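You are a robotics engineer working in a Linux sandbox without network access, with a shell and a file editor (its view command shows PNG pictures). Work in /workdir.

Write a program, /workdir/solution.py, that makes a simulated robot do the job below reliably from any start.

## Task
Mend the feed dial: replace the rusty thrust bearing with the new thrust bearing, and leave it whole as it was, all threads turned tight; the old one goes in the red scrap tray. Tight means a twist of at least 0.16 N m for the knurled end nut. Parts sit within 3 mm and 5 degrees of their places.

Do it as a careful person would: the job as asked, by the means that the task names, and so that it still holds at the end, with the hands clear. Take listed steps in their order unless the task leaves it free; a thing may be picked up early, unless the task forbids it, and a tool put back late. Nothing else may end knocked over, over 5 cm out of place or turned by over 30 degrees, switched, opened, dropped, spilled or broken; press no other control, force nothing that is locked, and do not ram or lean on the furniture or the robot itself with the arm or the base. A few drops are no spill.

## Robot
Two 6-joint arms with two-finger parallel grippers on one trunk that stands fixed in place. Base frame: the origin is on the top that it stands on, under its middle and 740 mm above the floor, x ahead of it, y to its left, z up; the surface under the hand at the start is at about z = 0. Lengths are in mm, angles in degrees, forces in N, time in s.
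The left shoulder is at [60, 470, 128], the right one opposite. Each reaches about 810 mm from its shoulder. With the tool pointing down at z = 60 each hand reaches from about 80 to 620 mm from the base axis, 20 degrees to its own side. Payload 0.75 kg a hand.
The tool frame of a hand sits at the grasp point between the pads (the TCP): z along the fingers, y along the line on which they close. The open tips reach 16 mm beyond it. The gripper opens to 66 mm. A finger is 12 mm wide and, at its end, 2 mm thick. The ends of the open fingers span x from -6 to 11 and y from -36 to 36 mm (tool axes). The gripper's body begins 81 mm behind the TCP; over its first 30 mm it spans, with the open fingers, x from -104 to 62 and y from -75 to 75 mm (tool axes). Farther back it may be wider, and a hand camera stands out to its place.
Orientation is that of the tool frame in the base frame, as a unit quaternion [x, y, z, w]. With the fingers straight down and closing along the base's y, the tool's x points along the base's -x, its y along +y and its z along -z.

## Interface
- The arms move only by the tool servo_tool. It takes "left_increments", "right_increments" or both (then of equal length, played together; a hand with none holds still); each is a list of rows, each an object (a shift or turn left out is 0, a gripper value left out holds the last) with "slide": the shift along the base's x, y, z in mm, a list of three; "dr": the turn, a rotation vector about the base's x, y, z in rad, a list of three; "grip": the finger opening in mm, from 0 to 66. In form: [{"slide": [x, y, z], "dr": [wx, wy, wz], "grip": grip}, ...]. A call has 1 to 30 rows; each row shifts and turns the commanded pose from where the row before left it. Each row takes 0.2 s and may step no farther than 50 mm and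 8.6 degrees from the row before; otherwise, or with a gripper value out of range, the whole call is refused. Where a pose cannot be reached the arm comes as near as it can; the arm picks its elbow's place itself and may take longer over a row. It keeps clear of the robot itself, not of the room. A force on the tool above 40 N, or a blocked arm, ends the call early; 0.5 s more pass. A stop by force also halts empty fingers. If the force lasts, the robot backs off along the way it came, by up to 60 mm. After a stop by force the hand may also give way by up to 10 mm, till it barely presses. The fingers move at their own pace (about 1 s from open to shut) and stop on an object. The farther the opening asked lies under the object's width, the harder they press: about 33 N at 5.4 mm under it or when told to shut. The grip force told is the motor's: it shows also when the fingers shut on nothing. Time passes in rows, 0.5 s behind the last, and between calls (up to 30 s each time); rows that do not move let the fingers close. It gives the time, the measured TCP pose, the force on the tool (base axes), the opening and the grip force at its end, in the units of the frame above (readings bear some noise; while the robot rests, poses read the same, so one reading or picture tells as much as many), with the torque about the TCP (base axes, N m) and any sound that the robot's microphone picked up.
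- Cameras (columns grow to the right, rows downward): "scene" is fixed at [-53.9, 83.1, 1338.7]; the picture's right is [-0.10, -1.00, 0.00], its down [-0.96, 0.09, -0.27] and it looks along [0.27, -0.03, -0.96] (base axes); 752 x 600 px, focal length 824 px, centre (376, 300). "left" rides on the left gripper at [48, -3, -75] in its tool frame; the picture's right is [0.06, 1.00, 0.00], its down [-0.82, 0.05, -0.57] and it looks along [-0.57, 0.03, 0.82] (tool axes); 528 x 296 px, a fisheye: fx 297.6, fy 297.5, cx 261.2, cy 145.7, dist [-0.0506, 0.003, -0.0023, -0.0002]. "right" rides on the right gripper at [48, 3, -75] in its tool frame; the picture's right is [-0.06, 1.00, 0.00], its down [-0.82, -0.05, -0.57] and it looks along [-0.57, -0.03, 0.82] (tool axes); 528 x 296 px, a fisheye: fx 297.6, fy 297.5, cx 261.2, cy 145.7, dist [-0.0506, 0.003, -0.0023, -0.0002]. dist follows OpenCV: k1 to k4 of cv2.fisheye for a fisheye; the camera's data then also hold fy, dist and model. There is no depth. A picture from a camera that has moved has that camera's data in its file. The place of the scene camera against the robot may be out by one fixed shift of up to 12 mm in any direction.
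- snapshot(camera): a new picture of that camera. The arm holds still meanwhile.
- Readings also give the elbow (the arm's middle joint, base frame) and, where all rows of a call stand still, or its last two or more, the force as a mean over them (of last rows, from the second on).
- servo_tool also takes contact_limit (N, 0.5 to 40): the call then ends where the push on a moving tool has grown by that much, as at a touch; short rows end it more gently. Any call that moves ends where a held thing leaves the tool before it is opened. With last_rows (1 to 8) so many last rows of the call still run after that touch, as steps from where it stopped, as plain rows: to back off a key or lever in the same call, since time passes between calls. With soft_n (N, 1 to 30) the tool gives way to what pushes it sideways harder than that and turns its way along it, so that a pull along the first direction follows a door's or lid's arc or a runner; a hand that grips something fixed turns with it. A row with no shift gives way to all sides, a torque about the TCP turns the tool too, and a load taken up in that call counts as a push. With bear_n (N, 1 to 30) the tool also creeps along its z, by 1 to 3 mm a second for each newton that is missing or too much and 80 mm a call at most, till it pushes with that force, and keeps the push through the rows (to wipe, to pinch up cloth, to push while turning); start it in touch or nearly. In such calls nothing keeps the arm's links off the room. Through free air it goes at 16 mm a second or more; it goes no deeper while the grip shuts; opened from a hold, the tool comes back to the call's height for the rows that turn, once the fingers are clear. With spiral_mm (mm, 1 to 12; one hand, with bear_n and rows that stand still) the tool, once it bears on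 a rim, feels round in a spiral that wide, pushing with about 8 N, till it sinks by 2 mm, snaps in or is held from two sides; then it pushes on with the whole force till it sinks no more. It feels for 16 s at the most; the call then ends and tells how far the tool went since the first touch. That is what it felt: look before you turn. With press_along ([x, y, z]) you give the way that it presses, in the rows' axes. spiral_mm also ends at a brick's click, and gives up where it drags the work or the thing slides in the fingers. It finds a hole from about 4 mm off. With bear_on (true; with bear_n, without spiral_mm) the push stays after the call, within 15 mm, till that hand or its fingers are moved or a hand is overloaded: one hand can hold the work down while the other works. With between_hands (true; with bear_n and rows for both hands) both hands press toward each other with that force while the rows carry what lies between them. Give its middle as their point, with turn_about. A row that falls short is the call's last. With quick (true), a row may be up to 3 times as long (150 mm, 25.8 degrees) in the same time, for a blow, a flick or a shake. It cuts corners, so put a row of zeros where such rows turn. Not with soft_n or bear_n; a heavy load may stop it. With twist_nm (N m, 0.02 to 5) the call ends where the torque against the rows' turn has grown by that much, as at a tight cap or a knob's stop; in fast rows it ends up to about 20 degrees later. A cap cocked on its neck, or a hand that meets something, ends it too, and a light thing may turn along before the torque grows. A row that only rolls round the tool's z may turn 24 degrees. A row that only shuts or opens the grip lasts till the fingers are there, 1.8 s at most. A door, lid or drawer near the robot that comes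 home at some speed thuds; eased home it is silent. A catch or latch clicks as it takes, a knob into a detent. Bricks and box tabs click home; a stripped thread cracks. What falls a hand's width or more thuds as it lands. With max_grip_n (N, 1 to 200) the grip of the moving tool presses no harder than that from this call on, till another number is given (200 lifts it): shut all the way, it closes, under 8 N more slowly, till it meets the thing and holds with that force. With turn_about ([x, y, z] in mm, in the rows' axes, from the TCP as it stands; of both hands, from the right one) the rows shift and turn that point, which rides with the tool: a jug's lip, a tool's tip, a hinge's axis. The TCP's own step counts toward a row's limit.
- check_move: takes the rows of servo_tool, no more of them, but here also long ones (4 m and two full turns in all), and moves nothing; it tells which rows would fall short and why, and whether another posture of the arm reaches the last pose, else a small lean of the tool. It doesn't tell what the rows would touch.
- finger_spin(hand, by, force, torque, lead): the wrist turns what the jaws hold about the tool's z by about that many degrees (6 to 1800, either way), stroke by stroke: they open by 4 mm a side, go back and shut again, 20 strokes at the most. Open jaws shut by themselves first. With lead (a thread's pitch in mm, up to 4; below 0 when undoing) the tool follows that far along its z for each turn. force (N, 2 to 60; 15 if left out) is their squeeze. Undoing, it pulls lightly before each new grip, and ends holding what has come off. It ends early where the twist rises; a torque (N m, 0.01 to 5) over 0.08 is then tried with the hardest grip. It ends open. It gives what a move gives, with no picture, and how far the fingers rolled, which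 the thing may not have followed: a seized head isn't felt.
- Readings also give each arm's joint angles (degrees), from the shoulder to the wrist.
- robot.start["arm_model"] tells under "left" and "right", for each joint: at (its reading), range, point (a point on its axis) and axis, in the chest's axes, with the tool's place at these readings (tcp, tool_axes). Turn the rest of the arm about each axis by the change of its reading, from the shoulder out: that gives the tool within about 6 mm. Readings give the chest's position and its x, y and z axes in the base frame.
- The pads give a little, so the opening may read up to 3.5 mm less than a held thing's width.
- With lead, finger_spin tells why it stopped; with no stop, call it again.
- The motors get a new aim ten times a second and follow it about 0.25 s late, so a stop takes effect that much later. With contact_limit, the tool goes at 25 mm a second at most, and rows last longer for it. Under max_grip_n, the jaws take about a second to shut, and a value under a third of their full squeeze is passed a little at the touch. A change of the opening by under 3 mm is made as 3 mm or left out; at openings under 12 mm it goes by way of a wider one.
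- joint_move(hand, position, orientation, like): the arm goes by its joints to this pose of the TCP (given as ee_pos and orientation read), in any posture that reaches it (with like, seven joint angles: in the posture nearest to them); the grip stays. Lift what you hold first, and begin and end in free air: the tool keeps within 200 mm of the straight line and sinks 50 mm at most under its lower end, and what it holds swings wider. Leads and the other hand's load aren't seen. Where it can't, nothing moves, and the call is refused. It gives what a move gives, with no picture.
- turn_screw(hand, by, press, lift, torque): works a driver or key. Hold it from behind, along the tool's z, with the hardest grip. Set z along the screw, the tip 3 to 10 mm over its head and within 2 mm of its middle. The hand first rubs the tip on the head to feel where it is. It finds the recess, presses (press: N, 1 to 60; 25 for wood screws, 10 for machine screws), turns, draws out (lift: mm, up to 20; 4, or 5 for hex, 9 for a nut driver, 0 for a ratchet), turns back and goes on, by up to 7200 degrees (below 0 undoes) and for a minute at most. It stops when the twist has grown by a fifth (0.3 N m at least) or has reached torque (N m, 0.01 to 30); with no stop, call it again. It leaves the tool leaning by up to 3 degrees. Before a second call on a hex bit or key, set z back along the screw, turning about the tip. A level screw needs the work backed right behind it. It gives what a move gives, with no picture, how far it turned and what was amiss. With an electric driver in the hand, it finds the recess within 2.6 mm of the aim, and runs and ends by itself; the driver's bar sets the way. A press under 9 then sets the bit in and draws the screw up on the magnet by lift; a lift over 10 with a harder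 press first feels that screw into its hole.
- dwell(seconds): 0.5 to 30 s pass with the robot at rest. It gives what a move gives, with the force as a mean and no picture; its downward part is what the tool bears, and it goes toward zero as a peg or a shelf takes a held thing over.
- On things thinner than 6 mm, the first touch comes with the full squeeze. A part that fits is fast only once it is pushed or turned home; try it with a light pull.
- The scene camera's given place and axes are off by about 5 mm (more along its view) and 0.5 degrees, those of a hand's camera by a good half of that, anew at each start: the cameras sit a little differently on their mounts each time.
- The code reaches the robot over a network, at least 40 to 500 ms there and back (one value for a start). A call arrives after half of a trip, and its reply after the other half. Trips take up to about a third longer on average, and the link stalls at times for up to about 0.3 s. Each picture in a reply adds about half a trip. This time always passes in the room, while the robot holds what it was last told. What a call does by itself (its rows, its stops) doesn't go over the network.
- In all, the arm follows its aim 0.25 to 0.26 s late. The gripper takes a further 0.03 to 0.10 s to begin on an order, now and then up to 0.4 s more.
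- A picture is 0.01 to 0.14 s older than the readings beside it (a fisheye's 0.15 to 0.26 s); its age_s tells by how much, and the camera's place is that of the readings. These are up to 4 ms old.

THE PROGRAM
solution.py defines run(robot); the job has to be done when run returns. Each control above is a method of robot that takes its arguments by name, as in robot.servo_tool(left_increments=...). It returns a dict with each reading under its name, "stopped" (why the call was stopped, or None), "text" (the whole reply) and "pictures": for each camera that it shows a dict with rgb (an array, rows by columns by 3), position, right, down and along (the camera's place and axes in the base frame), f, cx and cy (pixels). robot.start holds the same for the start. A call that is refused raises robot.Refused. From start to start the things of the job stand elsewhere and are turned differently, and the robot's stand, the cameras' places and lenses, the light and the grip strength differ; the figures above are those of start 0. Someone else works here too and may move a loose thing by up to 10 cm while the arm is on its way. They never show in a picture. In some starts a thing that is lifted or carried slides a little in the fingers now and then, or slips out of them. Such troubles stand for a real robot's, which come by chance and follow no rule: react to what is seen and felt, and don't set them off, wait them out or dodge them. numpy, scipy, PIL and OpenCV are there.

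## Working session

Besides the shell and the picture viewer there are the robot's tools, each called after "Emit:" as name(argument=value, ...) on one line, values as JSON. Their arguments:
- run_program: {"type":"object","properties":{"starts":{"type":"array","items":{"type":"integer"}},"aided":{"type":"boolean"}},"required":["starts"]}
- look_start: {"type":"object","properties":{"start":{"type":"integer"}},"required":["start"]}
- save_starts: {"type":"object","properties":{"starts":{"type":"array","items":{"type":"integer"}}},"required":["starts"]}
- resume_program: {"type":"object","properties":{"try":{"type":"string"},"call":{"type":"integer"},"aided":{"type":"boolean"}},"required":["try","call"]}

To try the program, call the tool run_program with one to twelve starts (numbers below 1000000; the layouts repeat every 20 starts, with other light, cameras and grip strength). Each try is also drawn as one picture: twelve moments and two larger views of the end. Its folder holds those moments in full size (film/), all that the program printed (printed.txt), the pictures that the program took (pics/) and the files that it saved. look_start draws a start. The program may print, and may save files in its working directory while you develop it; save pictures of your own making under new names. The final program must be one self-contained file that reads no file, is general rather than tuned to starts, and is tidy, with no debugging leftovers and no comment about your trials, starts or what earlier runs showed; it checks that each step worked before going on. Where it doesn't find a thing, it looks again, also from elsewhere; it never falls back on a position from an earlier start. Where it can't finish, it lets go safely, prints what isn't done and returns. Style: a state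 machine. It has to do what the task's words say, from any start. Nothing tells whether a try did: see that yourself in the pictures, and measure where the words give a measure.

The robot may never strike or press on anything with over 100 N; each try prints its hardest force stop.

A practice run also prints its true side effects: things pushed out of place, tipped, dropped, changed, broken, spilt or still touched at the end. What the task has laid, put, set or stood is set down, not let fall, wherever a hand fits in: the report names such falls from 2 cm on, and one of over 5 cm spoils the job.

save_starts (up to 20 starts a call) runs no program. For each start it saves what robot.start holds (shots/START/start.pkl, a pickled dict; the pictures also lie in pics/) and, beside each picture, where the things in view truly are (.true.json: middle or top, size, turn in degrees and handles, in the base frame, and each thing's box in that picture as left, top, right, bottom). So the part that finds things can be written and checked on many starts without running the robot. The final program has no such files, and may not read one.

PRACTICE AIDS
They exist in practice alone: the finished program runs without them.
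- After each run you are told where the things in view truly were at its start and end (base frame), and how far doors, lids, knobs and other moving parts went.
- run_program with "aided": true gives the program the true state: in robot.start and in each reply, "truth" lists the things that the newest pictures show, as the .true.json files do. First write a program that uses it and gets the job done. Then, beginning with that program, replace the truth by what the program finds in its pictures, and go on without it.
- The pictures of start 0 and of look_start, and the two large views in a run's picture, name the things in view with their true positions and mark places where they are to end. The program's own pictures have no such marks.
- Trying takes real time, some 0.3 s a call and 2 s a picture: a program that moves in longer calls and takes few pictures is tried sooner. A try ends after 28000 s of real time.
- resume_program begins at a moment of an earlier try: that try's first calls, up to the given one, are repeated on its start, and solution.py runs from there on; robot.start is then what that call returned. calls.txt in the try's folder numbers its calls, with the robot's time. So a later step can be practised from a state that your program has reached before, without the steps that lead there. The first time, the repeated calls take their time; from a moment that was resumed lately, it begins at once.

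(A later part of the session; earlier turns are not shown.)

Emit:
run_program(starts=[345,346,347,348,349,350,351,352,353,354,355,356])

```text
start 345: the program ran to its end; ended at 956 s after 692 calls; force stops 0; side effects: none; picture: runs/056_start345/film.png
truly, at the start (base frame, mm): new thrust bearing middle [238.0, -106.0, 6.0], turned -114.0 degrees; graduated drum middle [320.0, -180.0, 93.0], turned -90.0 degrees; black lock ring middle [320.0, -180.0, 110.0], turned -90.0 degrees; ball crank middle [320.0, -186.0, 143.0], turned -90.0 degrees; knurled end nut middle [320.0, -180.0, 144.0], turned -90.0 degrees; rusty thrust bearing middle [320.0, -180.0, 76.0], turned -90.0 degrees; red scrap tray top [324.0, 84.0, 4.0], turned 78.0 degrees; yellow center drill middle [260.0, 409.0, 30.0], turned -90.0 degrees; bronze reducing sleeve middle [388.0, 409.0, 30.0], turned -90.0 degrees; green countersink middle [259.0, 353.0, 30.0], turned -90.0 degrees; bronze reducing sleeve middle [388.0, 353.0, 30.0], turned -90.0 degrees; red bar stop middle [259.0, 297.0, 30.0], turned -90.0 degrees; bronze reducing sleeve middle [388.0, 297.0, 30.0], turned -90.0 degrees; tooling board middle [305.0, 325.0, 15.0], turned -90.0 degrees; blue twist drill middle [250.0, 241.0, 30.0], turned -90.0 degrees; bronze reducing sleeve middle [388.0, 241.0, 30.0], turned -90.0 degrees
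truly, at the end (base frame, mm): new thrust bearing middle [320.0, -180.0, 76.0], turned 155.0 degrees; graduated drum middle [320.0, -180.0, 93.0], turned -90.0 degrees; black lock ring middle [320.0, -180.0, 110.0], turned -90.0 degrees; ball crank middle [320.0, -186.0, 143.0], turned -90.0 degrees; knurled end nut middle [320.0, -180.0, 144.0], turned -9.0 degrees; rusty thrust bearing middle [325.0, 84.0, 10.0], turned -15.0 degrees; red scrap tray top [324.0, 84.0, 4.0], turned 78.0 degrees; yellow center drill middle [260.0, 409.0, 30.0], turned -90.0 degrees; green countersink middle [259.0, 353.0, 30.0], turned -90.0 degrees; red bar stop middle [259.0, 297.0, 30.0], turned -90.0 degrees; bronze reducing sleeve middle [388.0, 409.0, 30.0], turned -90.0 degrees; bronze reducing sleeve middle [388.0, 353.0, 30.0], turned -90.0 degrees; tooling board middle [305.0, 325.0, 15.0], turned -90.0 degrees; blue twist drill middle [250.0, 241.0, 30.0], turned -90.0 degrees; bronze reducing sleeve middle [388.0, 297.0, 30.0], turned -90.0 degrees; bronze reducing sleeve middle [388.0, 241.0, 30.0], turned -90.0 degrees
The feed dial has its new bearing, the nut is tight, and the old bearing is in the tray.

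start 346: the program ran to its end; ended at 1036 s after 709 calls; force stops 0; side effects: none; picture: runs/056_start346/film.png
truly, at the start (base frame, mm): new thrust bearing middle [375.0, 41.0, 6.0], turned 158.0 degrees; graduated drum middle [370.0, -80.0, 93.0], turned -90.0 degrees; black lock ring middle [370.0, -80.0, 110.0], turned -90.0 degrees; ball crank middle [370.0, -86.0, 143.0], turned -90.0 degrees; knurled end nut middle [370.0, -80.0, 144.0], turned -90.0 degrees; red scrap tray top [214.0, 96.0, 4.0], turned -159.0 degrees; red scrap tray middle [214.0, 96.0, 13.0], turned 21.0 degrees; blue twist drill middle [300.0, 341.0, 30.0], turned -90.0 degrees; bronze reducing sleeve middle [438.0, 341.0, 30.0], turned -90.0 degrees; red bar stop middle [309.0, 397.0, 30.0], turned -90.0 degrees; feed dial leaflet middle [626.0, -190.0, 133.0], turned -100.0 degrees
truly, at the end (base frame, mm): new thrust bearing middle [370.0, -80.0, 76.0], turned 24.0 degrees; graduated drum middle [370.0, -80.0, 93.0], turned -90.0 degrees; black lock ring middle [370.0, -80.0, 110.0], turned -90.0 degrees; ball crank middle [370.0, -86.0, 143.0], turned -90.0 degrees; knurled end nut middle [370.0, -80.0, 144.0], turned 1.0 degrees; rusty thrust bearing middle [213.0, 94.0, 10.0], turned -60.0 degrees; red scrap tray top [214.0, 96.0, 4.0], turned -159.0 degrees; green countersink middle [309.0, 453.0, 30.0], turned -90.0 degrees; red bar stop middle [309.0, 397.0, 30.0], turned -90.0 degrees; yellow center drill middle [311.0, 509.0, 30.0], turned -90.0 degrees; blue twist drill middle [300.0, 341.0, 30.0], turned -90.0 degrees; tooling board middle [355.0, 425.0, 15.0], turned -90.0 degrees; bronze reducing sleeve middle [438.0, 453.0, 30.0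], turned -90.0 degrees; bronze reducing sleeve middle [438.0, 397.0, 30.0], turned -90.0 degrees; bronze reducing sleeve middle [438.0, 509.0, 30.0], turned -90.0 degrees; bronze reducing sleeve middle [438.0, 341.0, 30.0], turned -90.0 degrees
The feed dial has its new bearing, the nut is tight, and the old bearing is in the tray.

start 347: the program ran to its end; ended at 1121 s after 693 calls; force stops 0; side effects: none; picture: runs/056_start347/film.png
truly, at the start (base frame, mm): new thrust bearing middle [175.0, -136.0, 6.0], turned 64.0 degrees; graduated drum middle [320.0, -80.0, 93.0], turned -90.0 degrees; black lock ring middle [320.0, -80.0, 110.0], turned -90.0 degrees; ball crank middle [320.0, -86.0, 143.0], turned -90.0 degrees; knurled end nut middle [320.0, -80.0, 144.0], turned -90.0 degrees; rusty thrust bearing middle [320.0, -80.0, 76.0], turned -90.0 degrees; red scrap tray top [297.0, 157.0, 4.0], turned 99.0 degrees; green countersink middle [259.0, 453.0, 30.0], turned -90.0 degrees; yellow center drill middle [260.0, 509.0, 30.0], turned -90.0 degrees; bronze reducing sleeve middle [388.0, 453.0, 30.0], turned -90.0 degrees; red bar stop middle [259.0, 397.0, 30.0], turned -90.0 degrees; bronze reducing sleeve middle [388.0, 509.0, 30.0], turned -90.0 degrees; bronze reducing sleeve middle [388.0, 397.0, 30.0], turned -90.0 degrees; tooling board middle [305.0, 425.0, 15.0], turned -90.0 degrees; blue twist drill middle [250.0, 341.0, 30.0], turned -90.0 degrees; bronze reducing sleeve middle [388.0, 341.0, 30.0], turned -90.0 degrees
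truly, at the end (base frame, mm): graduated drum middle [320.0, -80.0, 93.0], turned -90.0 degrees; black lock ring middle [320.0, -80.0, 110.0], turned -90.0 degrees; ball crank middle [320.0, -86.0, 143.0], turned -91.0 degrees; knurled end nut middle [320.0, -80.0, 144.0], turned 14.0 degrees; rusty thrust bearing middle [292.0, 156.0, 10.0], turned -29.0 degrees; red scrap tray top [297.0, 157.0, 4.0], turned 99.0 degrees; green countersink middle [259.0, 453.0, 30.0], turned -90.0 degrees; red bar stop middle [259.0, 397.0, 30.0], turned -90.0 degrees; yellow center drill middle [260.0, 509.0, 30.0], turned -90.0 degrees; blue twist drill middle [250.0, 341.0, 30.0], turned -90.0 degrees; tooling board middle [305.0, 425.0, 15.0], turned -90.0 degrees; bronze reducing sleeve middle [388.0, 453.0, 30.0], turned -90.0 degrees; bronze reducing sleeve middle [388.0, 397.0, 30.0], turned -90.0 degrees; bronze reducing sleeve middle [388.0, 509.0, 30.0], turned -90.0 degrees; bronze reducing sleeve middle [388.0, 341.0, 30.0], turned -90.0 degrees; red scrap tray middle [297.0, 157.0, 13.0], turned -81.0 degrees
PICK_UP: the crank is not seen where it was
The feed dial has its new bearing, the nut is tight, and the old bearing is in the tray.

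start 348: the program ran to its end; ended at 1005 s after 686 calls; force stops 0; side effects: none; picture: runs/056_start348/film.png
truly, at the start (base frame, mm): new thrust bearing middle [171.0, 119.0, 6.0], turned -171.0 degrees; graduated drum middle [320.0, -80.0, 93.0], turned -90.0 degrees; black lock ring middle [320.0, -80.0, 110.0], turned -90.0 degrees; ball crank middle [320.0, -86.0, 143.0], turned -90.0 degrees; knurled end nut middle [320.0, -80.0, 144.0], turned -90.0 degrees; rusty thrust bearing middle [320.0, -80.0, 76.0], turned -90.0 degrees; red scrap tray top [303.0, 117.0, 4.0], turned 80.0 degrees; red scrap tray middle [303.0, 117.0, 13.0], turned -100.0 degrees; blue twist drill middle [250.0, 341.0, 30.0], turned -90.0 degrees; feed dial leaflet middle [536.0, -87.0, 133.0], turned -93.0 degrees; bronze reducing sleeve middle [388.0, 341.0, 30.0], turned -90.0 degrees; red bar stop middle [259.0, 397.0, 30.0], turned -90.0 degrees; bronze reducing sleeve middle [388.0, 397.0, 30.0], turned -90.0 degrees; tooling board middle [305.0, 425.0, 15.0], turned -90.0 degrees; green countersink middle [259.0, 453.0, 30.0], turned -90.0 degrees
truly, at the end (base frame, mm): new thrust bearing middle [320.0, -80.0, 76.0], turned 43.0 degrees; graduated drum middle [320.0, -80.0, 93.0], turned -90.0 degrees; black lock ring middle [320.0, -80.0, 110.0], turned -90.0 degrees; ball crank middle [320.0, -86.0, 143.0], turned -90.0 degrees; knurled end nut middle [320.0, -80.0, 144.0], turned -17.0 degrees; rusty thrust bearing middle [303.0, 118.0, 10.0], turned 0.0 degrees; red scrap tray top [303.0, 117.0, 4.0], turned 80.0 degrees; green countersink middle [259.0, 453.0, 30.0], turned -90.0 degrees; red bar stop middle [259.0, 397.0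, 30.0], turned -90.0 degrees; yellow center drill middle [260.0, 509.0, 30.0], turned -90.0 degrees; blue twist drill middle [250.0, 341.0, 30.0], turned -90.0 degrees; tooling board middle [305.0, 425.0, 15.0], turned -90.0 degrees; bronze reducing sleeve middle [388.0, 453.0, 30.0], turned -90.0 degrees; bronze reducing sleeve middle [388.0, 397.0, 30.0], turned -90.0 degrees; bronze reducing sleeve middle [388.0, 509.0, 30.0], turned -90.0 degrees; bronze reducing sleeve middle [388.0, 341.0, 30.0], turned -90.0 degrees
The feed dial has its new bearing, the nut is tight, and the old bearing is in the tray.

start 349: the program ran to its end; ended at 1016 s after 670 calls; force stops 1, the hardest at 40 N; side effects: none; picture: runs/056_start349/film.png
truly, at the start (base frame, mm): new thrust bearing middle [299.0, -82.0, 6.0], turned 66.0 degrees; graduated drum middle [370.0, -30.0, 93.0], turned -90.0 degrees; black lock ring middle [370.0, -30.0, 110.0], turned -90.0 degrees; ball crank middle [370.0, -36.0, 143.0], turned -90.0 degrees; knurled end nut middle [370.0, -30.0, 144.0], turned -90.0 degrees; red scrap tray top [149.0, 41.0, 4.0], turned -122.0 degrees; red scrap tray middle [149.0, 41.0, 13.0], turned 58.0 degrees; feed dial leaflet middle [582.0, -8.0, 133.0], turned -78.0 degrees; blue twist drill middle [300.0, 391.0, 30.0], turned -90.0 degrees; bronze reducing sleeve middle [438.0, 391.0, 30.0], turned -90.0 degrees; red bar stop middle [309.0, 447.0, 30.0], turned -90.0 degrees
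truly, at the end (base frame, mm): new thrust bearing middle [370.0, -30.0, 76.0], turned -70.0 degrees; graduated drum middle [370.0, -30.0, 93.0], turned -90.0 degrees; black lock ring middle [370.0, -30.0, 110.0], turned -90.0 degrees; ball crank middle [370.0, -36.0, 143.0], turned -88.0 degrees; knurled end nut middle [370.0, -30.0, 144.0], turned -55.0 degrees; rusty thrust bearing middle [150.0, 39.0, 10.0], turned -16.0 degrees; red scrap tray top [149.0, 41.0, 4.0], turned -122.0 degrees; red bar stop middle [309.0, 447.0, 30.0], turned -90.0 degrees; blue twist drill middle [300.0, 391.0, 30.0], turned -90.0 degrees; green countersink middle [309.0, 503.0, 30.0], turned -90.0 degrees; yellow center drill middle [310.0, 559.0, 30.0], turned -90.0 degrees; tooling board middle [355.0, 475.0, 15.0], turned -90.0 degrees; bronze reducing sleeve middle [438.0, 447.0, 30.0], turned -90.0 degrees; bronze reducing sleeve middle [438.0, 391.0, 30.0], turned -90.0 degrees; bronze reducing sleeve middle [438.0, 503.0, 30.0], turned -90.0 degrees; bronze reducing sleeve middle [438.0, 559.0, 30.0], turned -90.0 degrees
The feed dial has its new bearing, the nut is tight, and the old bearing is in the tray.

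start 350: the program ran to its end; ended at 1187 s after 679 calls; force stops 0; side effects: none; picture: runs/056_start350/film.png
truly, at the start (base frame, mm): new thrust bearing middle [202.0, 66.0, 6.0], turned 152.0 degrees; graduated drum middle [320.0, -30.0, 93.0], turned -90.0 degrees; black lock ring middle [320.0, -30.0, 110.0], turned -90.0 degrees; ball crank middle [320.0, -36.0, 143.0], turned -90.0 degrees; knurled end nut middle [320.0, -30.0, 144.0], turned -90.0 degrees; rusty thrust bearing middle [320.0, -30.0, 76.0], turned -90.0 degrees; red scrap tray top [391.0, 215.0, 4.0], turned 98.0 degrees; red scrap tray middle [391.0, 215.0, 13.0], turned -82.0 degrees; blue twist drill middle [250.0, 391.0, 30.0], turned -90.0 degrees; bronze reducing sleeve middle [388.0, 391.0, 30.0], turned -90.0 degrees; red bar stop middle [259.0, 447.0, 30.0], turned -90.0 degrees; bronze reducing sleeve middle [388.0, 447.0, 30.0], turned -90.0 degrees; tooling board middle [305.0, 475.0, 15.0], turned -90.0 degrees; green countersink middle [259.0, 503.0, 30.0], turned -90.0 degrees; bronze reducing sleeve middle [388.0, 503.0, 30.0], turned -90.0 degrees
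truly, at the end (base frame, mm): graduated drum middle [320.0, -30.0, 93.0], turned -91.0 degrees; black lock ring middle [320.0, -30.0, 110.0], turned -101.0 degrees; ball crank middle [320.0, -36.0, 143.0], turned -90.0 degrees; knurled end nut middle [320.0, -30.0, 144.0], turned -167.0 degrees; rusty thrust bearing middle [390.0, 215.0, 10.0], turned -1.0 degrees; red scrap tray top [391.0, 215.0, 4.0], turned 98.0 degrees; blue twist drill middle [250.0, 391.0, 30.0], turned -90.0 degrees; tooling board middle [305.0, 475.0, 15.0], turned -90.0 degrees; bronze reducing sleeve middle [388.0, 447.0, 30.0], turned -90.0 degrees; bronze reducing sleeve middle [388.0, 391.0, 30.0], turned -90.0 degrees; bronze reducing sleeve middle [388.0, 503.0, 30.0], turned -90.0 degrees; bronze reducing sleeve middle [388.0, 559.0, 30.0], turned -90.0 degrees; red scrap tray middle [391.0, 215.0, 13.0], turned -82.0 degrees
The feed dial has its new bearing, the nut is tight, and the old bearing is in the tray.

start 351: the program ran to its end; ended at 947 s after 700 calls; force stops 0; side effects: none; picture: runs/056_start351/film.png
truly, at the start (base frame, mm): new thrust bearing middle [238.0, -48.0, 6.0], turned -35.0 degrees; graduated drum middle [370.0, -80.0, 93.0], turned -90.0 degrees; black lock ring middle [370.0, -80.0, 110.0], turned -90.0 degrees; ball crank middle [370.0, -86.0, 143.0], turned -90.0 degrees; knurled end nut middle [370.0, -80.0, 144.0], turned -90.0 degrees; red scrap tray top [387.0, 164.0, 4.0], turned 69.0 degrees; red scrap tray middle [387.0, 164.0, 13.0], turned -111.0 degrees; feed dial leaflet middle [603.0, -181.0, 133.0], turned -84.0 degrees; blue twist drill middle [300.0, 341.0, 30.0], turned -90.0 degrees; bronze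 reducing sleeve middle [438.0, 341.0, 30.0], turned -90.0 degrees; red bar stop middle [309.0, 397.0, 30.0], turned -90.0 degrees
truly, at the end (base frame, mm): new thrust bearing middle [370.0, -80.0, 76.0], turned -49.0 degrees; graduated drum middle [370.0, -80.0, 93.0], turned -90.0 degrees; black lock ring middle [370.0, -80.0, 110.0], turned -90.0 degrees; ball crank middle [369.0, -86.0, 143.0], turned -97.0 degrees; knurled end nut middle [370.0, -80.0, 144.0], turned -115.0 degrees; rusty thrust bearing middle [385.0, 164.0, 10.0], turned -14.0 degrees; red scrap tray top [387.0, 164.0, 4.0], turned 69.0 degrees; green countersink middle [309.0, 453.0, 30.0], turned -90.0 degrees; red bar stop middle [309.0, 397.0, 30.0], turned -90.0 degrees; yellow center drill middle [310.0, 509.0, 30.0], turned -90.0 degrees; blue twist drill middle [300.0, 341.0, 30.0], turned -90.0 degrees; tooling board middle [355.0, 425.0, 15.0], turned -90.0 degrees; bronze reducing sleeve middle [438.0, 453.0, 30.0], turned -90.0 degrees; bronze reducing sleeve middle [438.0, 397.0, 30.0], turned -90.0 degrees; bronze reducing sleeve middle [438.0, 509.0, 30.0], turned -90.0 degrees; bronze reducing sleeve middle [438.0, 341.0, 30.0], turned -90.0 degrees
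UNSCREW: the fingers do not get round the end nut
The feed dial has its new bearing, the nut is tight, and the old bearing is in the tray.

start 352: the program ran to its end; ended at 1089 s after 648 calls; force stops 0; side effects: none; picture: runs/056_start352/film.png
truly, at the start (base frame, mm): new thrust bearing middle [320.0, -26.0, 6.0], turned -163.0 degrees; graduated drum middle [370.0, -130.0, 93.0], turned -90.0 degrees; black lock ring middle [370.0, -130.0, 110.0], turned -90.0 degrees; ball crank middle [370.0, -136.0, 143.0], turned -90.0 degrees; knurled end nut middle [370.0, -130.0, 144.0], turned -90.0 degrees; red scrap tray top [406.0, 109.0, 4.0], turned 124.0 degrees; red scrap tray middle [406.0, 109.0, 13.0], turned -56.0 degrees; blue twist drill middle [300.0, 291.0, 30.0], turned -90.0 degrees; bronze reducing sleeve middle [438.0, 291.0, 30.0], turned -90.0 degrees; red bar stop middle [309.0, 347.0, 30.0], turned -90.0 degrees; feed dial leaflet middle [641.0, -186.0, 133.0], turned -97.0 degrees; bronze reducing sleeve middle [438.0, 347.0, 30.0], turned -90.0 degrees; green countersink middle [309.0, 403.0, 30.0], turned -90.0 degrees; tooling board middle [355.0, 375.0, 15.0], turned -90.0 degrees
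truly, at the end (base frame, mm): new thrust bearing middle [370.0, -130.0, 76.0], turned 151.0 degrees; graduated drum middle [370.0, -130.0, 93.0], turned -90.0 degrees; black lock ring middle [370.0, -130.0, 110.0], turned -90.0 degrees; ball crank middle [370.0, -136.0, 143.0], turned -90.0 degrees; knurled end nut middle [370.0, -130.0, 144.0], turned 0.0 degrees; rusty thrust bearing middle [407.0, 110.0, 10.0], turned 45.0 degrees; red scrap tray top [405.0, 112.0, 4.0], turned 124.0 degrees; green countersink middle [309.0, 403.0, 30.0], turned -90.0 degrees; red bar stop middle [309.0, 347.0, 30.0], turned -90.0 degrees; blue twist drill middle [300.0, 291.0, 30.0], turned -90.0 degrees; tooling board middle [355.0, 375.0, 15.0], turned -90.0 degrees; bronze reducing sleeve middle [438.0, 459.0, 30.0], turned -90.0 degrees; bronze reducing sleeve middle [438.0, 403.0, 30.0], turned -90.0 degrees; bronze reducing sleeve middle [438.0, 347.0, 30.0], turned -90.0 degrees; bronze reducing sleeve middle [438.0, 291.0, 30.0], turned -90.0 degrees
The feed dial has its new bearing, the nut is tight, and the old bearing is in the tray.

start 353: the program ran to its end; ended at 852 s after 631 calls; force stops 0; side effects: none; picture: runs/056_start353/film.png
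truly, at the start (base frame, mm): new thrust bearing middle [222.0, -217.0, 6.0], turned -21.0 degrees; graduated drum middle [320.0, -180.0, 93.0], turned -90.0 degrees; black lock ring middle [320.0, -180.0, 110.0], turned -90.0 degrees; ball crank middle [320.0, -186.0, 143.0], turned -90.0 degrees; knurled end nut middle [320.0, -180.0, 144.0], turned -90.0 degrees; rusty thrust bearing middle [320.0, -180.0, 76.0], turned -90.0 degrees; red scrap tray top [325.0, -39.0, 4.0], turned 15.0 degrees; yellow center drill middle [260.0, 409.0, 30.0], turned -90.0 degrees; bronze reducing sleeve middle [388.0, 409.0, 30.0], turned -90.0 degrees; green countersink middle [259.0, 353.0, 30.0], turned -90.0 degrees; bronze reducing sleeve middle [388.0, 353.0, 30.0], turned -90.0 degrees; red bar stop middle [259.0, 297.0, 30.0], turned -90.0 degrees; tooling board middle [305.0, 325.0, 15.0], turned -90.0 degrees; bronze reducing sleeve middle [388.0, 297.0, 30.0], turned -90.0 degrees; blue twist drill middle [250.0, 241.0, 30.0], turned -90.0 degrees; bronze reducing sleeve middle [388.0, 241.0, 30.0], turned -90.0 degrees
truly, at the end (base frame, mm): new thrust bearing middle [320.0, -180.0, 76.0], turned -141.0 degrees; graduated drum middle [320.0, -180.0, 93.0], turned -90.0 degrees; black lock ring middle [320.0, -180.0, 110.0], turned -90.0 degrees; ball crank middle [320.0, -186.0, 143.0], turned -90.0 degrees; knurled end nut middle [320.0, -180.0, 144.0], turned 2.0 degrees; rusty thrust bearing middle [323.0, -40.0, 10.0], turned -45.0 degrees; red scrap tray top [323.0, -40.0, 4.0], turned 15.0 degrees; yellow center drill middle [260.0, 409.0, 30.0], turned -90.0 degrees; green countersink middle [259.0, 353.0, 30.0], turned -90.0 degrees; red bar stop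 middle [259.0, 297.0, 30.0], turned -90.0 degrees; bronze reducing sleeve middle [388.0, 409.0, 30.0], turned -90.0 degrees; bronze reducing sleeve middle [388.0, 353.0, 30.0], turned -90.0 degrees; tooling board middle [305.0, 325.0, 15.0], turned -90.0 degrees; blue twist drill middle [250.0, 241.0, 30.0], turned -90.0 degrees; bronze reducing sleeve middle [388.0, 297.0, 30.0], turned -90.0 degrees; bronze reducing sleeve middle [388.0, 241.0, 30.0], turned -90.0 degrees
The feed dial has its new bearing, the nut is tight, and the old bearing is in the tray.

start 354: the program ran to its end; ended at 895 s after 658 calls; force stops 0; side effects: none; picture: runs/056_start354/film.png
truly, at the start (base frame, mm): new thrust bearing middle [262.0, -106.0, 6.0], turned 51.0 degrees; graduated drum middle [370.0, -130.0, 93.0], turned -90.0 degrees; black lock ring middle [370.0, -130.0, 110.0], turned -90.0 degrees; ball crank middle [370.0, -136.0, 143.0], turned -90.0 degrees; knurled end nut middle [370.0, -130.0, 144.0], turned -90.0 degrees; rusty thrust bearing middle [370.0, -130.0, 76.0], turned -90.0 degrees; red scrap tray top [424.0, 95.0, 4.0], turned -157.0 degrees; yellow center drill middle [310.0, 459.0, 30.0], turned -90.0 degrees; green countersink middle [309.0, 403.0, 30.0], turned -90.0 degrees; red bar stop middle [309.0, 347.0, 30.0], turned -90.0 degrees; bronze reducing sleeve middle [438.0, 459.0, 30.0], turned -90.0 degrees; bronze reducing sleeve middle [438.0, 403.0, 30.0], turned -90.0 degrees; tooling board middle [355.0, 375.0, 15.0], turned -90.0 degrees; blue twist drill middle [300.0, 291.0, 30.0], turned -90.0 degrees; bronze reducing sleeve middle [438.0, 347.0, 30.0], turned -90.0 degrees; bronze reducing sleeve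 middle [438.0, 291.0, 30.0], turned -90.0 degrees
truly, at the end (base frame, mm): new thrust bearing middle [370.0, -130.0, 76.0], turned -39.0 degrees; graduated drum middle [370.0, -130.0, 93.0], turned -89.0 degrees; black lock ring middle [370.0, -130.0, 110.0], turned -90.0 degrees; ball crank middle [370.0, -136.0, 143.0], turned -90.0 degrees; knurled end nut middle [370.0, -130.0, 144.0], turned -1.0 degrees; rusty thrust bearing middle [421.0, 96.0, 10.0], turned -91.0 degrees; red scrap tray top [424.0, 95.0, 4.0], turned -157.0 degrees; green countersink middle [309.0, 403.0, 30.0], turned -90.0 degrees; yellow center drill middle [310.0, 459.0, 30.0], turned -90.0 degrees; red bar stop middle [309.0, 347.0, 30.0], turned -90.0 degrees; blue twist drill middle [300.0, 291.0, 30.0], turned -90.0 degrees; tooling board middle [355.0, 375.0, 15.0], turned -90.0 degrees; bronze reducing sleeve middle [438.0, 403.0, 30.0], turned -90.0 degrees; bronze reducing sleeve middle [438.0, 459.0, 30.0], turned -90.0 degrees; bronze reducing sleeve middle [438.0, 347.0, 30.0], turned -90.0 degrees; bronze reducing sleeve middle [438.0, 291.0, 30.0], turned -90.0 degrees
The feed dial has its new bearing, the nut is tight, and the old bearing is in the tray.

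start 355: the program ran to its end; ended at 1154 s after 657 calls; force stops 0; side effects: none; picture: runs/056_start355/film.png
truly, at the start (base frame, mm): new thrust bearing middle [269.0, 108.0, 6.0], turned 29.0 degrees; graduated drum middle [320.0, 20.0, 93.0], turned -90.0 degrees; black lock ring middle [320.0, 20.0, 110.0], turned -90.0 degrees; ball crank middle [320.0, 14.0, 143.0], turned -90.0 degrees; knurled end nut middle [320.0, 20.0, 144.0], turned -90.0 degrees; rusty thrust bearing middle [320.0, 20.0, 76.0], turned -90.0 degrees; red scrap tray top [395.0, 181.0, 4.0], turned 69.0 degrees; red scrap tray middle [395.0, 181.0, 13.0], turned -111.0 degrees; blue twist drill middle [250.0, 441.0, 30.0], turned -90.0 degrees; bronze reducing sleeve middle [388.0, 441.0, 30.0], turned -90.0 degrees; red bar stop middle [259.0, 497.0, 30.0], turned -90.0 degrees; feed dial leaflet middle [585.0, -29.0, 133.0], turned -89.0 degrees; bronze reducing sleeve middle [388.0, 497.0, 30.0], turned -90.0 degrees
truly, at the end (base frame, mm): graduated drum middle [320.0, 20.0, 93.0], turned -90.0 degrees; black lock ring middle [320.0, 20.0, 110.0], turned -90.0 degrees; ball crank middle [320.0, 14.0, 143.0], turned -90.0 degrees; knurled end nut middle [320.0, 20.0, 144.0], turned -15.0 degrees; rusty thrust bearing middle [395.0, 180.0, 10.0], turned -45.0 degrees; red scrap tray top [395.0, 181.0, 4.0], turned 69.0 degrees; blue twist drill middle [250.0, 441.0, 30.0], turned -90.0 degrees; red bar stop middle [259.0, 497.0, 30.0], turned -90.0 degrees; bronze reducing sleeve middle [388.0, 441.0, 30.0], turned -90.0 degrees; bronze reducing sleeve middle [388.0, 497.0, 30.0], turned -90.0 degrees; tooling board middle [305.0, 525.0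, 15.0], turned -90.0 degrees; bronze reducing sleeve middle [388.0, 553.0, 30.0], turned -90.0 degrees; bronze reducing sleeve middle [388.0, 609.0, 30.0], turned -90.0 degrees; red scrap tray middle [395.0, 181.0, 13.0], turned -111.0 degrees
The feed dial has its new bearing, the nut is tight, and the old bearing is in the tray.

start 356: the program ran to its end; ended at 1049 s after 730 calls; force stops 0; side effects: none; picture: runs/056_start356/film.png
truly, at the start (base frame, mm): new thrust bearing middle [269.0, 3.0, 6.0], turned -60.0 degrees; graduated drum middle [370.0, -30.0, 93.0], turned -90.0 degrees; black lock ring middle [370.0, -30.0, 110.0], turned -90.0 degrees; ball crank middle [370.0, -36.0, 143.0], turned -90.0 degrees; knurled end nut middle [370.0, -30.0, 144.0], turned -90.0 degrees; red scrap tray top [323.0, 147.0, 4.0], turned -110.0 degrees; red scrap tray middle [323.0, 147.0, 13.0], turned 70.0 degrees; blue twist drill middle [300.0, 391.0, 30.0], turned -90.0 degrees; feed dial leaflet middle [604.0, 78.0, 133.0], turned -93.0 degrees; bronze reducing sleeve middle [438.0, 391.0, 30.0], turned -90.0 degrees; red bar stop middle [309.0, 447.0, 30.0], turned -90.0 degrees; bronze reducing sleeve middle [438.0, 447.0, 30.0], turned -90.0 degrees; tooling board middle [355.0, 475.0, 15.0], turned -90.0 degrees; green countersink middle [309.0, 503.0, 30.0], turned -90.0 degrees
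truly, at the end (base frame, mm): new thrust bearing middle [370.0, -30.0, 76.0], turned -135.0 degrees; graduated drum middle [370.0, -29.0, 93.0], turned -90.0 degrees; black lock ring middle [370.0, -30.0, 110.0], turned -90.0 degrees; ball crank middle [370.0, -36.0, 143.0], turned -91.0 degrees; knurled end nut middle [370.0, -30.0, 144.0], turned -3.0 degrees; rusty thrust bearing middle [323.0, 149.0, 10.0], turned -19.0 degrees; red scrap tray top [323.0, 147.0, 4.0], turned -110.0 degrees; red bar stop middle [309.0, 447.0, 30.0], turned -90.0 degrees; blue twist drill middle [300.0, 391.0, 30.0], turned -90.0 degrees; green countersink middle [309.0, 503.0, 30.0], turned -90.0 degrees; yellow center drill middle [310.0, 559.0, 30.0], turned -90.0 degrees; tooling board middle [355.0, 475.0, 15.0], turned -90.0 degrees; bronze reducing sleeve middle [438.0, 447.0, 30.0], turned -90.0 degrees; bronze reducing sleeve middle [438.0, 391.0, 30.0], turned -90.0 degrees; bronze reducing sleeve middle [438.0, 503.0, 30.0], turned -90.0 degrees; bronze reducing sleeve middle [438.0, 559.0, 30.0], turned -90.0 degrees
PICK_UP: the drum has slipped out of the fingers
The feed dial has its new bearing, the nut is tight, and the old bearing is in the tray.
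```

```bash
cd /workdir && python dev/sum.py 056; cat src/75_bench.py
```

```text
# ---------------------------------------------------------------------------
# The bench: finding the things on it, and choosing where the hands go
# ---------------------------------------------------------------------------
FIXED = spread(0.02, 0.01)


class Lead(namedtuple("Lead", "doubt pose")):
    """A place worth a close look for a lost part."""

    WEAK = 150


class Bench:
    def __init__(self, robot):
        self.robot, self.belief, self.table = robot, Belief(), Table()
        self.arms = [Arm(robot, side, self.belief) for side in ("left", "right")]
        self.old = Part("rusty bearing", BEARING, Finish.RUST, 70, (2.5, 9.5))
        self.new = Part("new bearing", BEARING, Finish.STEEL, 70, (2.5, 9.5))
        self.drum = Part("drum", DRUM, Finish.STEEL, 82, (2.5, 14), keeps_yaw=True)
        self.ring = Part("lock ring", RING, Finish.BLACK, 104, (2.5, 9.5), keeps_yaw=True)
        self.crank = Part("crank", CRANK, Finish.STEEL, 116, (2.5, 11), keeps_yaw=True,
                          pitches=(90, -90), handle=((0, -50, 42), 14))
        self.nut = Part("end nut", NUT, Finish.BRASS, 135, (0.8, 13), pitches=(90, 180))
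        self.parts = [self.old, self.new, self.drum, self.ring, self.crank, self.nut]
        self.new.where = Where.LOST
        self.tray, self.dial_found = None, False

    def at(self, *places):
        return [part for part in self.parts if part.where in places]

    @property
    def stack(self):
        return self.at(Where.SPINDLE)

    @property
    def lost(self):
        return self.at(Where.LOST)

    def pose_of(self, part):
        return self.belief.dial @ part.on_dial if part.where is Where.SPINDLE else part.on_table

    def missing(self, part, where):
        part.on_table, part.where = self.pose_of(part), Where.LOST
        return Setback(f"the {part.name} is not seen {where}")

    # -- looking ------------------------------------------------------------
    def overviews(self, places=()):
        """Pictures from one place after another: of some given places first, then of the whole table."""
        for place in places:
            arm = self.use(max(self.arms, key=lambda arm: arm.chain.slack(hand_pose(place, 0)) + 200 * arm.calibrated))
            yield arm.look_from(self.view(arm, place, 10, 70, 290))
        for arm in self.arms:
            arm.rest()
        yield self.belief.scene_picture(self.robot.snapshot(camera="scene")["pictures"]["scene"])
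        for arm in sorted(self.arms, key=lambda arm: -arm.outward * self.belief.dial[1, 3]):
            if self.dial_found:
                self.use(arm)
            for x, y, yaw in ((150, 190, 35), (170, 330, 10), (300, 300, 100), (150, 120, 0)):
                yield arm.look_from(hand_pose((x, y * arm.outward, 320), -yaw * arm.outward))
            arm.rest()

    def use(self, arm):
        """Clear the way for an arm, and make sure that its errors are known."""
        for other in self.arms:
            if other is not arm:
                other.rest()
        if not arm.calibrated:
            self.calibrate(arm)
        return arm

    def distrust(self, arm):
        """Have an arm's errors measured anew before its next use."""
        self.belief.loosen(arm.side)
        arm.calibrated = False

    def view(self, arm, middle, turn, back=70, height=Arm.CRUISE + 5):
        """A hand pose from which a place on the table is in view, some degrees off the arm's heading."""
        yaw = arm.chain.heading(middle) + turn
        place = arm.drawn_in(hand_pose(carry(upright((*middle[:2], 0), yaw), (-back, 0, height)), yaw))[:3, 3]
        facing = np.degrees(np.arctan2(middle[1] - place[1], middle[0] - place[0]))
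        return arm.drawn_in(hand_pose(place, facing + np.clip(wrap(yaw - facing), -20, 20)))

    def dial_views(self, arm):
        """Pictures in which the dial is made out, from one place after another."""
        for turn, back in ((10, 85), (-55, 75), (80, 65), (-20, 110), (45, 110), (10, 50)):
            picture = arm.look_from(self.view(arm, self.belief.dial[:3, 3], turn, back))
            if self.sight_dial(picture, [part for part in self.stack[:-1] if part.round]):
                yield picture

    def calibrate(self, arm):
        """Learn an arm's errors from three views of the dial; with an empty hand, also measure the stack."""
        poses = {part: [] for part in self.stack if not arm.load and (part is self.stack[-1] or not part.round)}
        views = 0
        for views, picture in enumerate(islice(self.dial_views(arm), 3), 1):
            for part in poses:
                if self.sight_on_dial(picture, part, 2.0 * (part is self.stack[-1]), sweep=180):
                    poses[part].append(part.on_dial)
        if views < 3:
            raise Setback(f"the {arm.side} camera does not make out the dial")
        arm.calibrated = True
        for part, seen in poses.items():
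            if seen:
                part.on_dial = min(seen, key=lambda pose: sum(unlike(pose, other) for other in seen))
            elif part is self.stack[-1]:
                raise self.missing(part, "on the spindle")

    def dial_shape(self, parts):
        return sum((part.shape.at(part.on_dial) for part in parts), BASE)

    def screens(self, parts):
        return [(part.shape, self.pose_of(part)) for part in parts]

    def sight_dial(self, picture, parts=()):
        """Learn from the dial's base, and from some parts on it, in a hand's picture."""
        belief, shape = self.belief, self.dial_shape(parts)
        screens = self.screens(part for part in self.stack if part not in parts)
        sight, doubt = belief.sight(picture, shape, belief.dial, FIXED, screens, on_dial=True), belief.doubt
        if sight.share < 0.7:
            belief.loosen(picture.side)
            wide = belief.sight(picture, shape, belief.dial, FIXED, screens, on_dial=True)
            if wide.share > max(sight.share + 0.08, 0.6) and wide.count >= 110:
                sight = wide
            else:
                belief.doubt = doubt
        if not convincing(sight) or sight.count < 40:
            return False
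        belief.learn(sight)
        self.table.add(picture)
        return True

    def sight_part(self, picture, part, guess, shifts, sweep, screens=(), on_dial=False, tilt=0.25):
        """The best sight of a part near a guess, over a sweep of yaws; None if there is no good one."""
        no_yaw = part.round and lean_of(guess) < 45
        doubt = spread(shifts, (tilt, tilt, 0.01 if no_yaw else 5))
        guesses = [nudged(guess, np.r_[0, 0, 0, np.radians(turn) * EZ])
                   for turn in ((0,) if no_yaw else range(-sweep, sweep + 1, 10))]
        sight = max((self.belief.sight(picture, part.shape, each, doubt, screens, on_dial) for each in guesses),
                    key=merit)
        return sight if convincing(sight) and (sight.share > 0.5 or not on_dial) else None

    def sight_on_dial(self, picture, part, rise=0.0, sweep=20):
        """Measure the yaw of a part on the spindle, and its height if that may be off by `rise`."""
        dial = self.belief.dial
        screens = [(BASE, dial)] + self.screens(other for other in self.stack if other is not part)
        sight = self.sight_part(picture, part, dial @ part.on_dial, (0.4, 0.4, rise + 0.2), sweep, screens, True)
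        if not sight and rise and part.on_dial[2, 3] > part.seat[2, 3] + 3:  # it may hang askew
            sight = self.sight_part(picture, part, dial @ part.on_dial, (2, 2, 3), sweep, screens, True, tilt=8)
        if sight and part is self.nut and is_yellow(part.face(picture, sight.apparent)).sum() < 8:
            sight = None
        if sight:
            self.belief.learn(sight)
            seen = inverse(dial) @ sight.pose
            part.on_dial = upright((seen if rise else part.on_dial)[2, 3] * EZ, yaw_of(seen))
            if part.seated and part is not self.nut:
                part.on_dial[2, 3] = part.seat[2, 3]
        return sight is not None

    def sight_lying(self, picture, part, guess, off, sweep, screens=()):
        """A sight of a part on a level floor; a disc that is propped on something is told as if it lay flat."""
        sight = self.sight_part(picture, part, guess, (off, off, 0.2), sweep, screens)
        share = sight.share if sight else 0.0
        if share < 0.6 and part.round and part.left_at is not None and lean_of(guess) < 45:
            guesses = [nudged(guess, np.r_[6 * EZ, 0.25 * axis]) for axis in circle(6)]
            sights = [self.sight_part(picture, part, each, (off + 2, off + 2, 2), 0, screens, tilt=6)
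                      for each in guesses]
            propped = max(filter(None, sights), key=merit, default=None)
            if propped and propped.share > max(share + 0.15, 0.6):
                shift = carry(propped.pose, part.height / 2 * EZ) - guess[:3, 3]
                return propped._replace(pose=shifted(guess, shift * (1, 1, 0)))
        return sight

    def sight_on_table(self, picture, part, off):
        sight = self.sight_lying(picture, part, part.on_table, off, 10)
        if sight:
            self.belief.learn(sight)
            part.lay(sight.pose, part.floor)
        return sight is not None

    def sight_tray(self, picture):
        """Measure the tray from above by its rim, which has to enclose what is red there."""
        table, doubt = self.table, spread((8, 8, 0.2), (0.2, 0.2, 4))
        colours, shown = picture.top_view(table.places, TRAY_RIM)
        red = is_red(colours) & shown & table.within(self.tray[:3, 3], TRAY_SIDES[0])

        def overlap(sight):
            inside = shown & table.inside(sight.pose, TRAY_SIDES / 2)
            return (inside & red).sum() / ((inside | red).sum() + 1)

        sight = max((self.belief.sight(picture, TRAY, self.tray @ upright(0, turn), doubt)
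                     for turn in range(-40, 41, 10)), key=lambda sight: overlap(sight) + sight.share / 4)
        seen = sight.share > 0.6 and sight.count > 40 and overlap(sight) > 0.55
        self.tray = upright((*sight.pose[:2, 3], 0), yaw_of(sight.pose)) if seen else None
        return seen

    def read_scale(self, arm):
        """The drum's scale as it stands against the dial's base, unrolled from close by on up to three sides."""
        drum, scale, upside_down = self.drum, [], 0
        views = [self.belief.dial @ drum.seat @ grasp @ frame((50, 0, 8)) for grasp in drum.grasps()]
        costs = self.awkwardness(arm, views, 66)
        chosen = best_apart(np.where(costs < 20, -costs, -np.inf), circle(len(views)), 3, 1.3)
        for view in sorted((views[index] for index in chosen), key=arm.winding):
            picture = arm.look_from(view)
            self.sight_dial(picture, self.stack)
            dial = self.belief.dial
            sight = self.sight_part(picture, drum, dial @ drum.seat, (1, 1, 0.5), 0, [(BASE, dial)], True)
            if sight:
                self.belief.learn(sight)
                scale.append(drum.unrolled(picture, sight.pose))
                upside_down += drum.upside_down(picture, sight.pose)
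        drum.pitch = 180 if upside_down > len(scale) / 2 else 0
        return scale

    # -- finding ------------------------------------------------------------
    def find_dial(self, picture):
        shape = self.dial_shape(part for part in self.stack if part.round)
        doubt = spread((4, 4, 0.01), (0.01, 0.01, 8))
        guesses = likely_poses(picture, shape, Table.MIDDLE, 330, range(-90, 90, 12))
        best = max((self.belief.sight(picture, shape, guess, doubt) for guess in guesses), key=lambda s: s.share)
        if best.share < 0.62:
            return False
        self.belief["dial"][:] = (*best.pose[:2, 3], np.radians(yaw_of(best.pose)))
        self.belief.learn(self.belief.sight(picture, shape, self.belief.dial, FIXED, on_dial=True))
        self.table.add(picture)
        self.dial_found = True
        return True

    def find_on_spindle(self, arm, part):
        """Look whether a lost part that belongs on top of the stack is there; if lost far off, not at once."""
        top = max((below.seat[2, 3] + below.height for below in self.stack), default=FLANGE)
        if abs(part.seat[2, 3] - top) > 1 or apart(part.on_table, self.belief.dial) > 110 and not part.false_leads:
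            return
        for picture in islice(self.dial_views(self.use(arm)), 3):
            for level in (top, top + THREAD_LENGTH if part is self.nut else SHOULDER):
                part.on_dial = upright(level * EZ, yaw_of(part.seat))
                if self.sight_on_dial(picture, part, 2.0, sweep=180):
                    part.where, part.pitch = Where.SPINDLE, 0
                    return

    def in_tray(self, pose, margin=-12):
        return self.tray is not None and np.all(abs((inverse(self.tray) @ pose)[:2, 3]) < TRAY_SIDES / 2 + margin)

    def floor_at(self, pose):
        on_plate = np.all(abs((inverse(self.belief.dial) @ pose)[:2, 3]) < PLATE_SIDES / 2)
        return PLATE_TOP if on_plate else TRAY_FLOOR * self.in_tray(pose)

    def occupied(self, picture):
        """The cells that the dial and the parts on the table cover in a picture."""
        table, dial, eye = self.table, self.belief.dial, picture.pose[:3, 3]
        plate = shifted(dial, (dial[:3, 3] - eye) * PLATE_TOP / eye[2])
        ground = np.pad(table.places.reshape(-1, 2), ((0, 0), (0, 1)))
        seen = picture.sees_past([(BASE, dial), *self.screens(self.at(Where.SPINDLE, Where.TABLE))], ground, 5.0)
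        under, behind = (table.inside(pose, PLATE_SIDES / 2 + 8) for pose in (dial, plate))
        return under | behind | ~seen.reshape(table.free.shape)

    def plausible(self, part, pose):
        """Whether a part may be at a place: no other thing's, and bare before the part fell."""
        taken = [self.belief.dial] + [other.on_table for other in self.at(Where.TABLE, Where.TRAY) if other is not part]
        was_bare = self.table.free[self.table.within(pose[:3, 3], part.radius)].any() or self.floor_at(pose)
        return min(apart(pose, other) for other in taken) > 20 and (was_bare or part.left_at is None)

    def candidates(self, picture, part):
        """Places anywhere on the table where a part seems to stand, with bare ground round it."""
        table = self.table
        bare, shown = table.bare(picture)
        bare |= self.occupied(picture)
        yaws = (yaw_of(part.on_table),) if part.round else range(0, 360, 10)
        for guess in likely_poses(picture, part.shape, Table.MIDDLE, 380, yaws, 40):
            around = shown & table.within(guess[:3, 3], part.span + 30) & ~table.within(guess[:3, 3], part.span + 8)
            clear = self.in_tray(guess) or (bare & around).sum() >= 0.4 * max(around.sum(), 10)
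            if clear and self.plausible(part, guess):
                yield guess

    def sight_at_rest(self, picture, part, guess, off, sweep):
        screens = [(BASE + Shape(solids=[(0, 0, 22, FLANGE, SPINDLE_TOP)]), self.belief.dial)]
        sight = self.sight_lying(picture, part, shifted(guess, self.floor_at(guess) * EZ), off, sweep,
                                 screens + self.screens(self.stack))
        return sight if sight and sight.share > 0.42 and part.has_its_finish(picture, sight.apparent) else None

    def presume(self, part, pose):
        """Take a part to lie at a pose, till a close look bears that out."""
        part.lay(pose, self.floor_at(pose))
        part.where = Where.TRAY if part is self.old and self.in_tray(pose) else Where.TABLE
        part.identified = False

    def red_spots(self, picture, height, among=True):
        """Poses off the tray at which a picture shows something small and red, like the crank's handle."""
        colours, shown = picture.top_view(self.table.places, height)
        poses = [upright((*place, 0)) for place in self.table.spots(is_red(colours) & shown & among, 100, 70)]
        return [pose for pose in poses if not self.in_tray(pose, 20)]

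    def leads(self, picture, part):
        """Where a picture suggests that a part is: things of its shape or, if it may have toppled, of its size."""
        guesses = islice(self.candidates(picture, part), 10)
        sights = [self.sight_at_rest(picture, part, guess, 3, 0) for guess in guesses]
        leads = [(400 * (1 - sight.share) + surprise(sight), sight.pose) for sight in sights if sight]
        if part.left_at is not None:
            known = self.occupied(picture)
            strays = [((50 if part.round else Lead.WEAK) + apart(pose, part.left_at), pose)
                      for pose in self.table.specks(picture, known, 3 * part.span + 15)]
            if not part.round:
                strays += [(50 + apart(pose, part.left_at) / 4, pose) for pose in self.red_spots(picture, 10, ~known)]
            leads += [(doubt, pose) for doubt, pose in strays if self.plausible(part, pose)]
        return [Lead(doubt + Lead.WEAK * sum(apart(pose, vain) < 25 for vain in part.false_leads), pose)
                for doubt, pose in leads]

    def round_its_handle(self, picture, part, rest):
        """Poses of a part, turned every way, with its red handle where a picture shows one near by."""
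        handle = carry(rest, part.handle[0])
        return [spot @ upright(0, yaw) @ shifted(rest, -handle * (1, 1, 0))
                for spot in self.red_spots(picture, handle[2]) if apart(spot, part.on_table) < 2 * part.span
                for yaw in range(0, 360, 10)]

    def find_close(self, picture, part):
        """Make out from close by which way up a part lies."""
        place = upright((*part.on_table[:2, 3], 0), yaw_of(part.on_table))
        rests = [part.rest(pitch) for pitch in part.possible_pitches]
        by_handle = [guess for rest in rests if not part.round for guess in self.round_its_handle(picture, part, rest)]
        for guesses, off, sweep in ((by_handle, 5, 0), ([place @ rest for rest in rests], 10, 180)):
            sights = [self.sight_at_rest(picture, part, guess, off, sweep) for guess in guesses]
            sights = [sight for sight in sights if sight and self.plausible(part, sight.pose)]
            if sights:
                best = max(sights, key=lambda sight: merit(sight, 0.5 if part.round else 0.3))
                others = self.screens(other for other in self.at(Where.SPINDLE, Where.TABLE) if other is not part)
                turned_over = part is self.drum and part.upside_down(picture, best.apparent, others)
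                self.presume(part, best.pose @ part.rest(180 * turned_over))
                return True
        return False

    def close_views(self, part):
        """Pictures of a part on the table, from up to four sides; of the drum, from lower down."""
        middle, dial = np.r_[part.on_table[:2, 3], part.floor], self.dial_shape(self.stack).at(self.belief.dial)
        slant = pitched(-20 * (part is self.drum))
        views = [hand_pose(middle, yaw) @ slant @ frame((0.6 * away, 0, -away))
                 for away in (85, 130, Arm.CRUISE) for yaw in range(0, 360, 20)]
        places = np.array([view[:3, 3] for view in views])
        costs = {}
        for arm in self.arms:
            hidden = np.array([dial.hides(middle[None], (view @ arm.mount)[:3, 3], 8)[0] for view in views])
            cost = self.awkwardness(arm, views, 66) + 0.1 * places[:, 2] + 30 * hidden + 5 * (not arm.calibrated)
            costs[arm] = np.where(cost < 100, cost, np.inf)
        arm = self.use(min(self.arms, key=lambda arm: np.sort(costs[arm])[4]))
        for index in best_apart(-costs[arm], unit((places - middle)[:, :2]), 4, 0.6):
            yield arm.look_from(views[index])

    # -- planning -----------------------------------------------------------
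    def relief(self, target=None):
        """The heights on the table, leaving out what stands at the target itself."""
        table, dial = self.table, self.belief.dial
        standing = [(dial, BASE), (np.eye(4), table.POST)]
        standing += [(self.pose_of(part), part.shape) for part in self.at(Where.SPINDLE, Where.TABLE)]
        things = [(table.inside(dial, PLATE_SIDES / 2 + 2), 18)]
        if self.tray is not None:
            whole = table.inside(self.tray, TRAY_SIDES / 2 + 4)
            things += [(whole, TRAY_FLOOR), (whole & ~table.inside(self.tray, TRAY_SIDES / 2 - 8), TRAY_RIM)]
        for pose, shape in standing:
            counts = target is None or apart(pose, target) > 10
            things += [(cells, height * counts) for cells, height in table.columns(shape, pose)]
        return table.relief(things)

    def awkwardness(self, arm, poses, width, target=None):
        """A cost for each of some hand poses; infinite where the arm does not reach it."""
        crowding = self.table.crowding(self.relief(target))
        return np.array([crowding(arm.underside(pose, width)) + abs(arm.winding(pose)) / 90 + 0.3 * lean_of(pose)
                         + max(0.0, 20 - arm.chain.slack(arm.wrist_for(pose))) / 3
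                         if arm.reaches(pose) else np.inf for pose in poses])

    def ways_to_take(self, arm, part, pose, pitch):
        """The grasps of a part on the table, and their costs: more if they have failed or do not help it to stand."""
        grasps = part.grasps(TILTS, pitch)
        costs = self.awkwardness(arm, [pose @ grasp for grasp in grasps], part.opening, pose)
        for failed in arm.failed_grasps:
            costs += [1.6 * max(0.0, 25 - unlike(pose @ grasp, failed)) for grasp in grasps]
        return grasps, costs + [0.4 * abs(part.attitude(inverse(grasp))[1]) + 8 * (lean_of(grasp) > 5)
                                for grasp in grasps]

    def parking_places(self, part, arm, taker):
        """Bare places where one arm can put a part down and the taker can fetch it."""
        places = self.table.places
        room = self.table.clearance(self.relief() > 0)
        from_dial = norm(places - self.belief.dial[:2, 3], axis=2)
        reach = {each: norm(places - each.chain.shoulder[:2], axis=2) for each in self.arms}
        shared = np.maximum(*reach.values()) < 590
        usable = (room > part.span + 18) & (from_dial > 120 + part.span) & (reach[arm] > 300) & (places[..., 0] > 90)
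        usable &= np.maximum(reach[arm], reach[taker]) < 570
        cost = from_dial + 0.5 * np.maximum(reach[arm], reach[taker]) - 3 * np.minimum(room, part.span + 50)
        cost += 150 * (shared & (arm is taker))
        places = places.reshape(-1, 2)
        return places[best_apart(np.where(usable, -cost, -np.inf).ravel(), places, 5, 30)]
```

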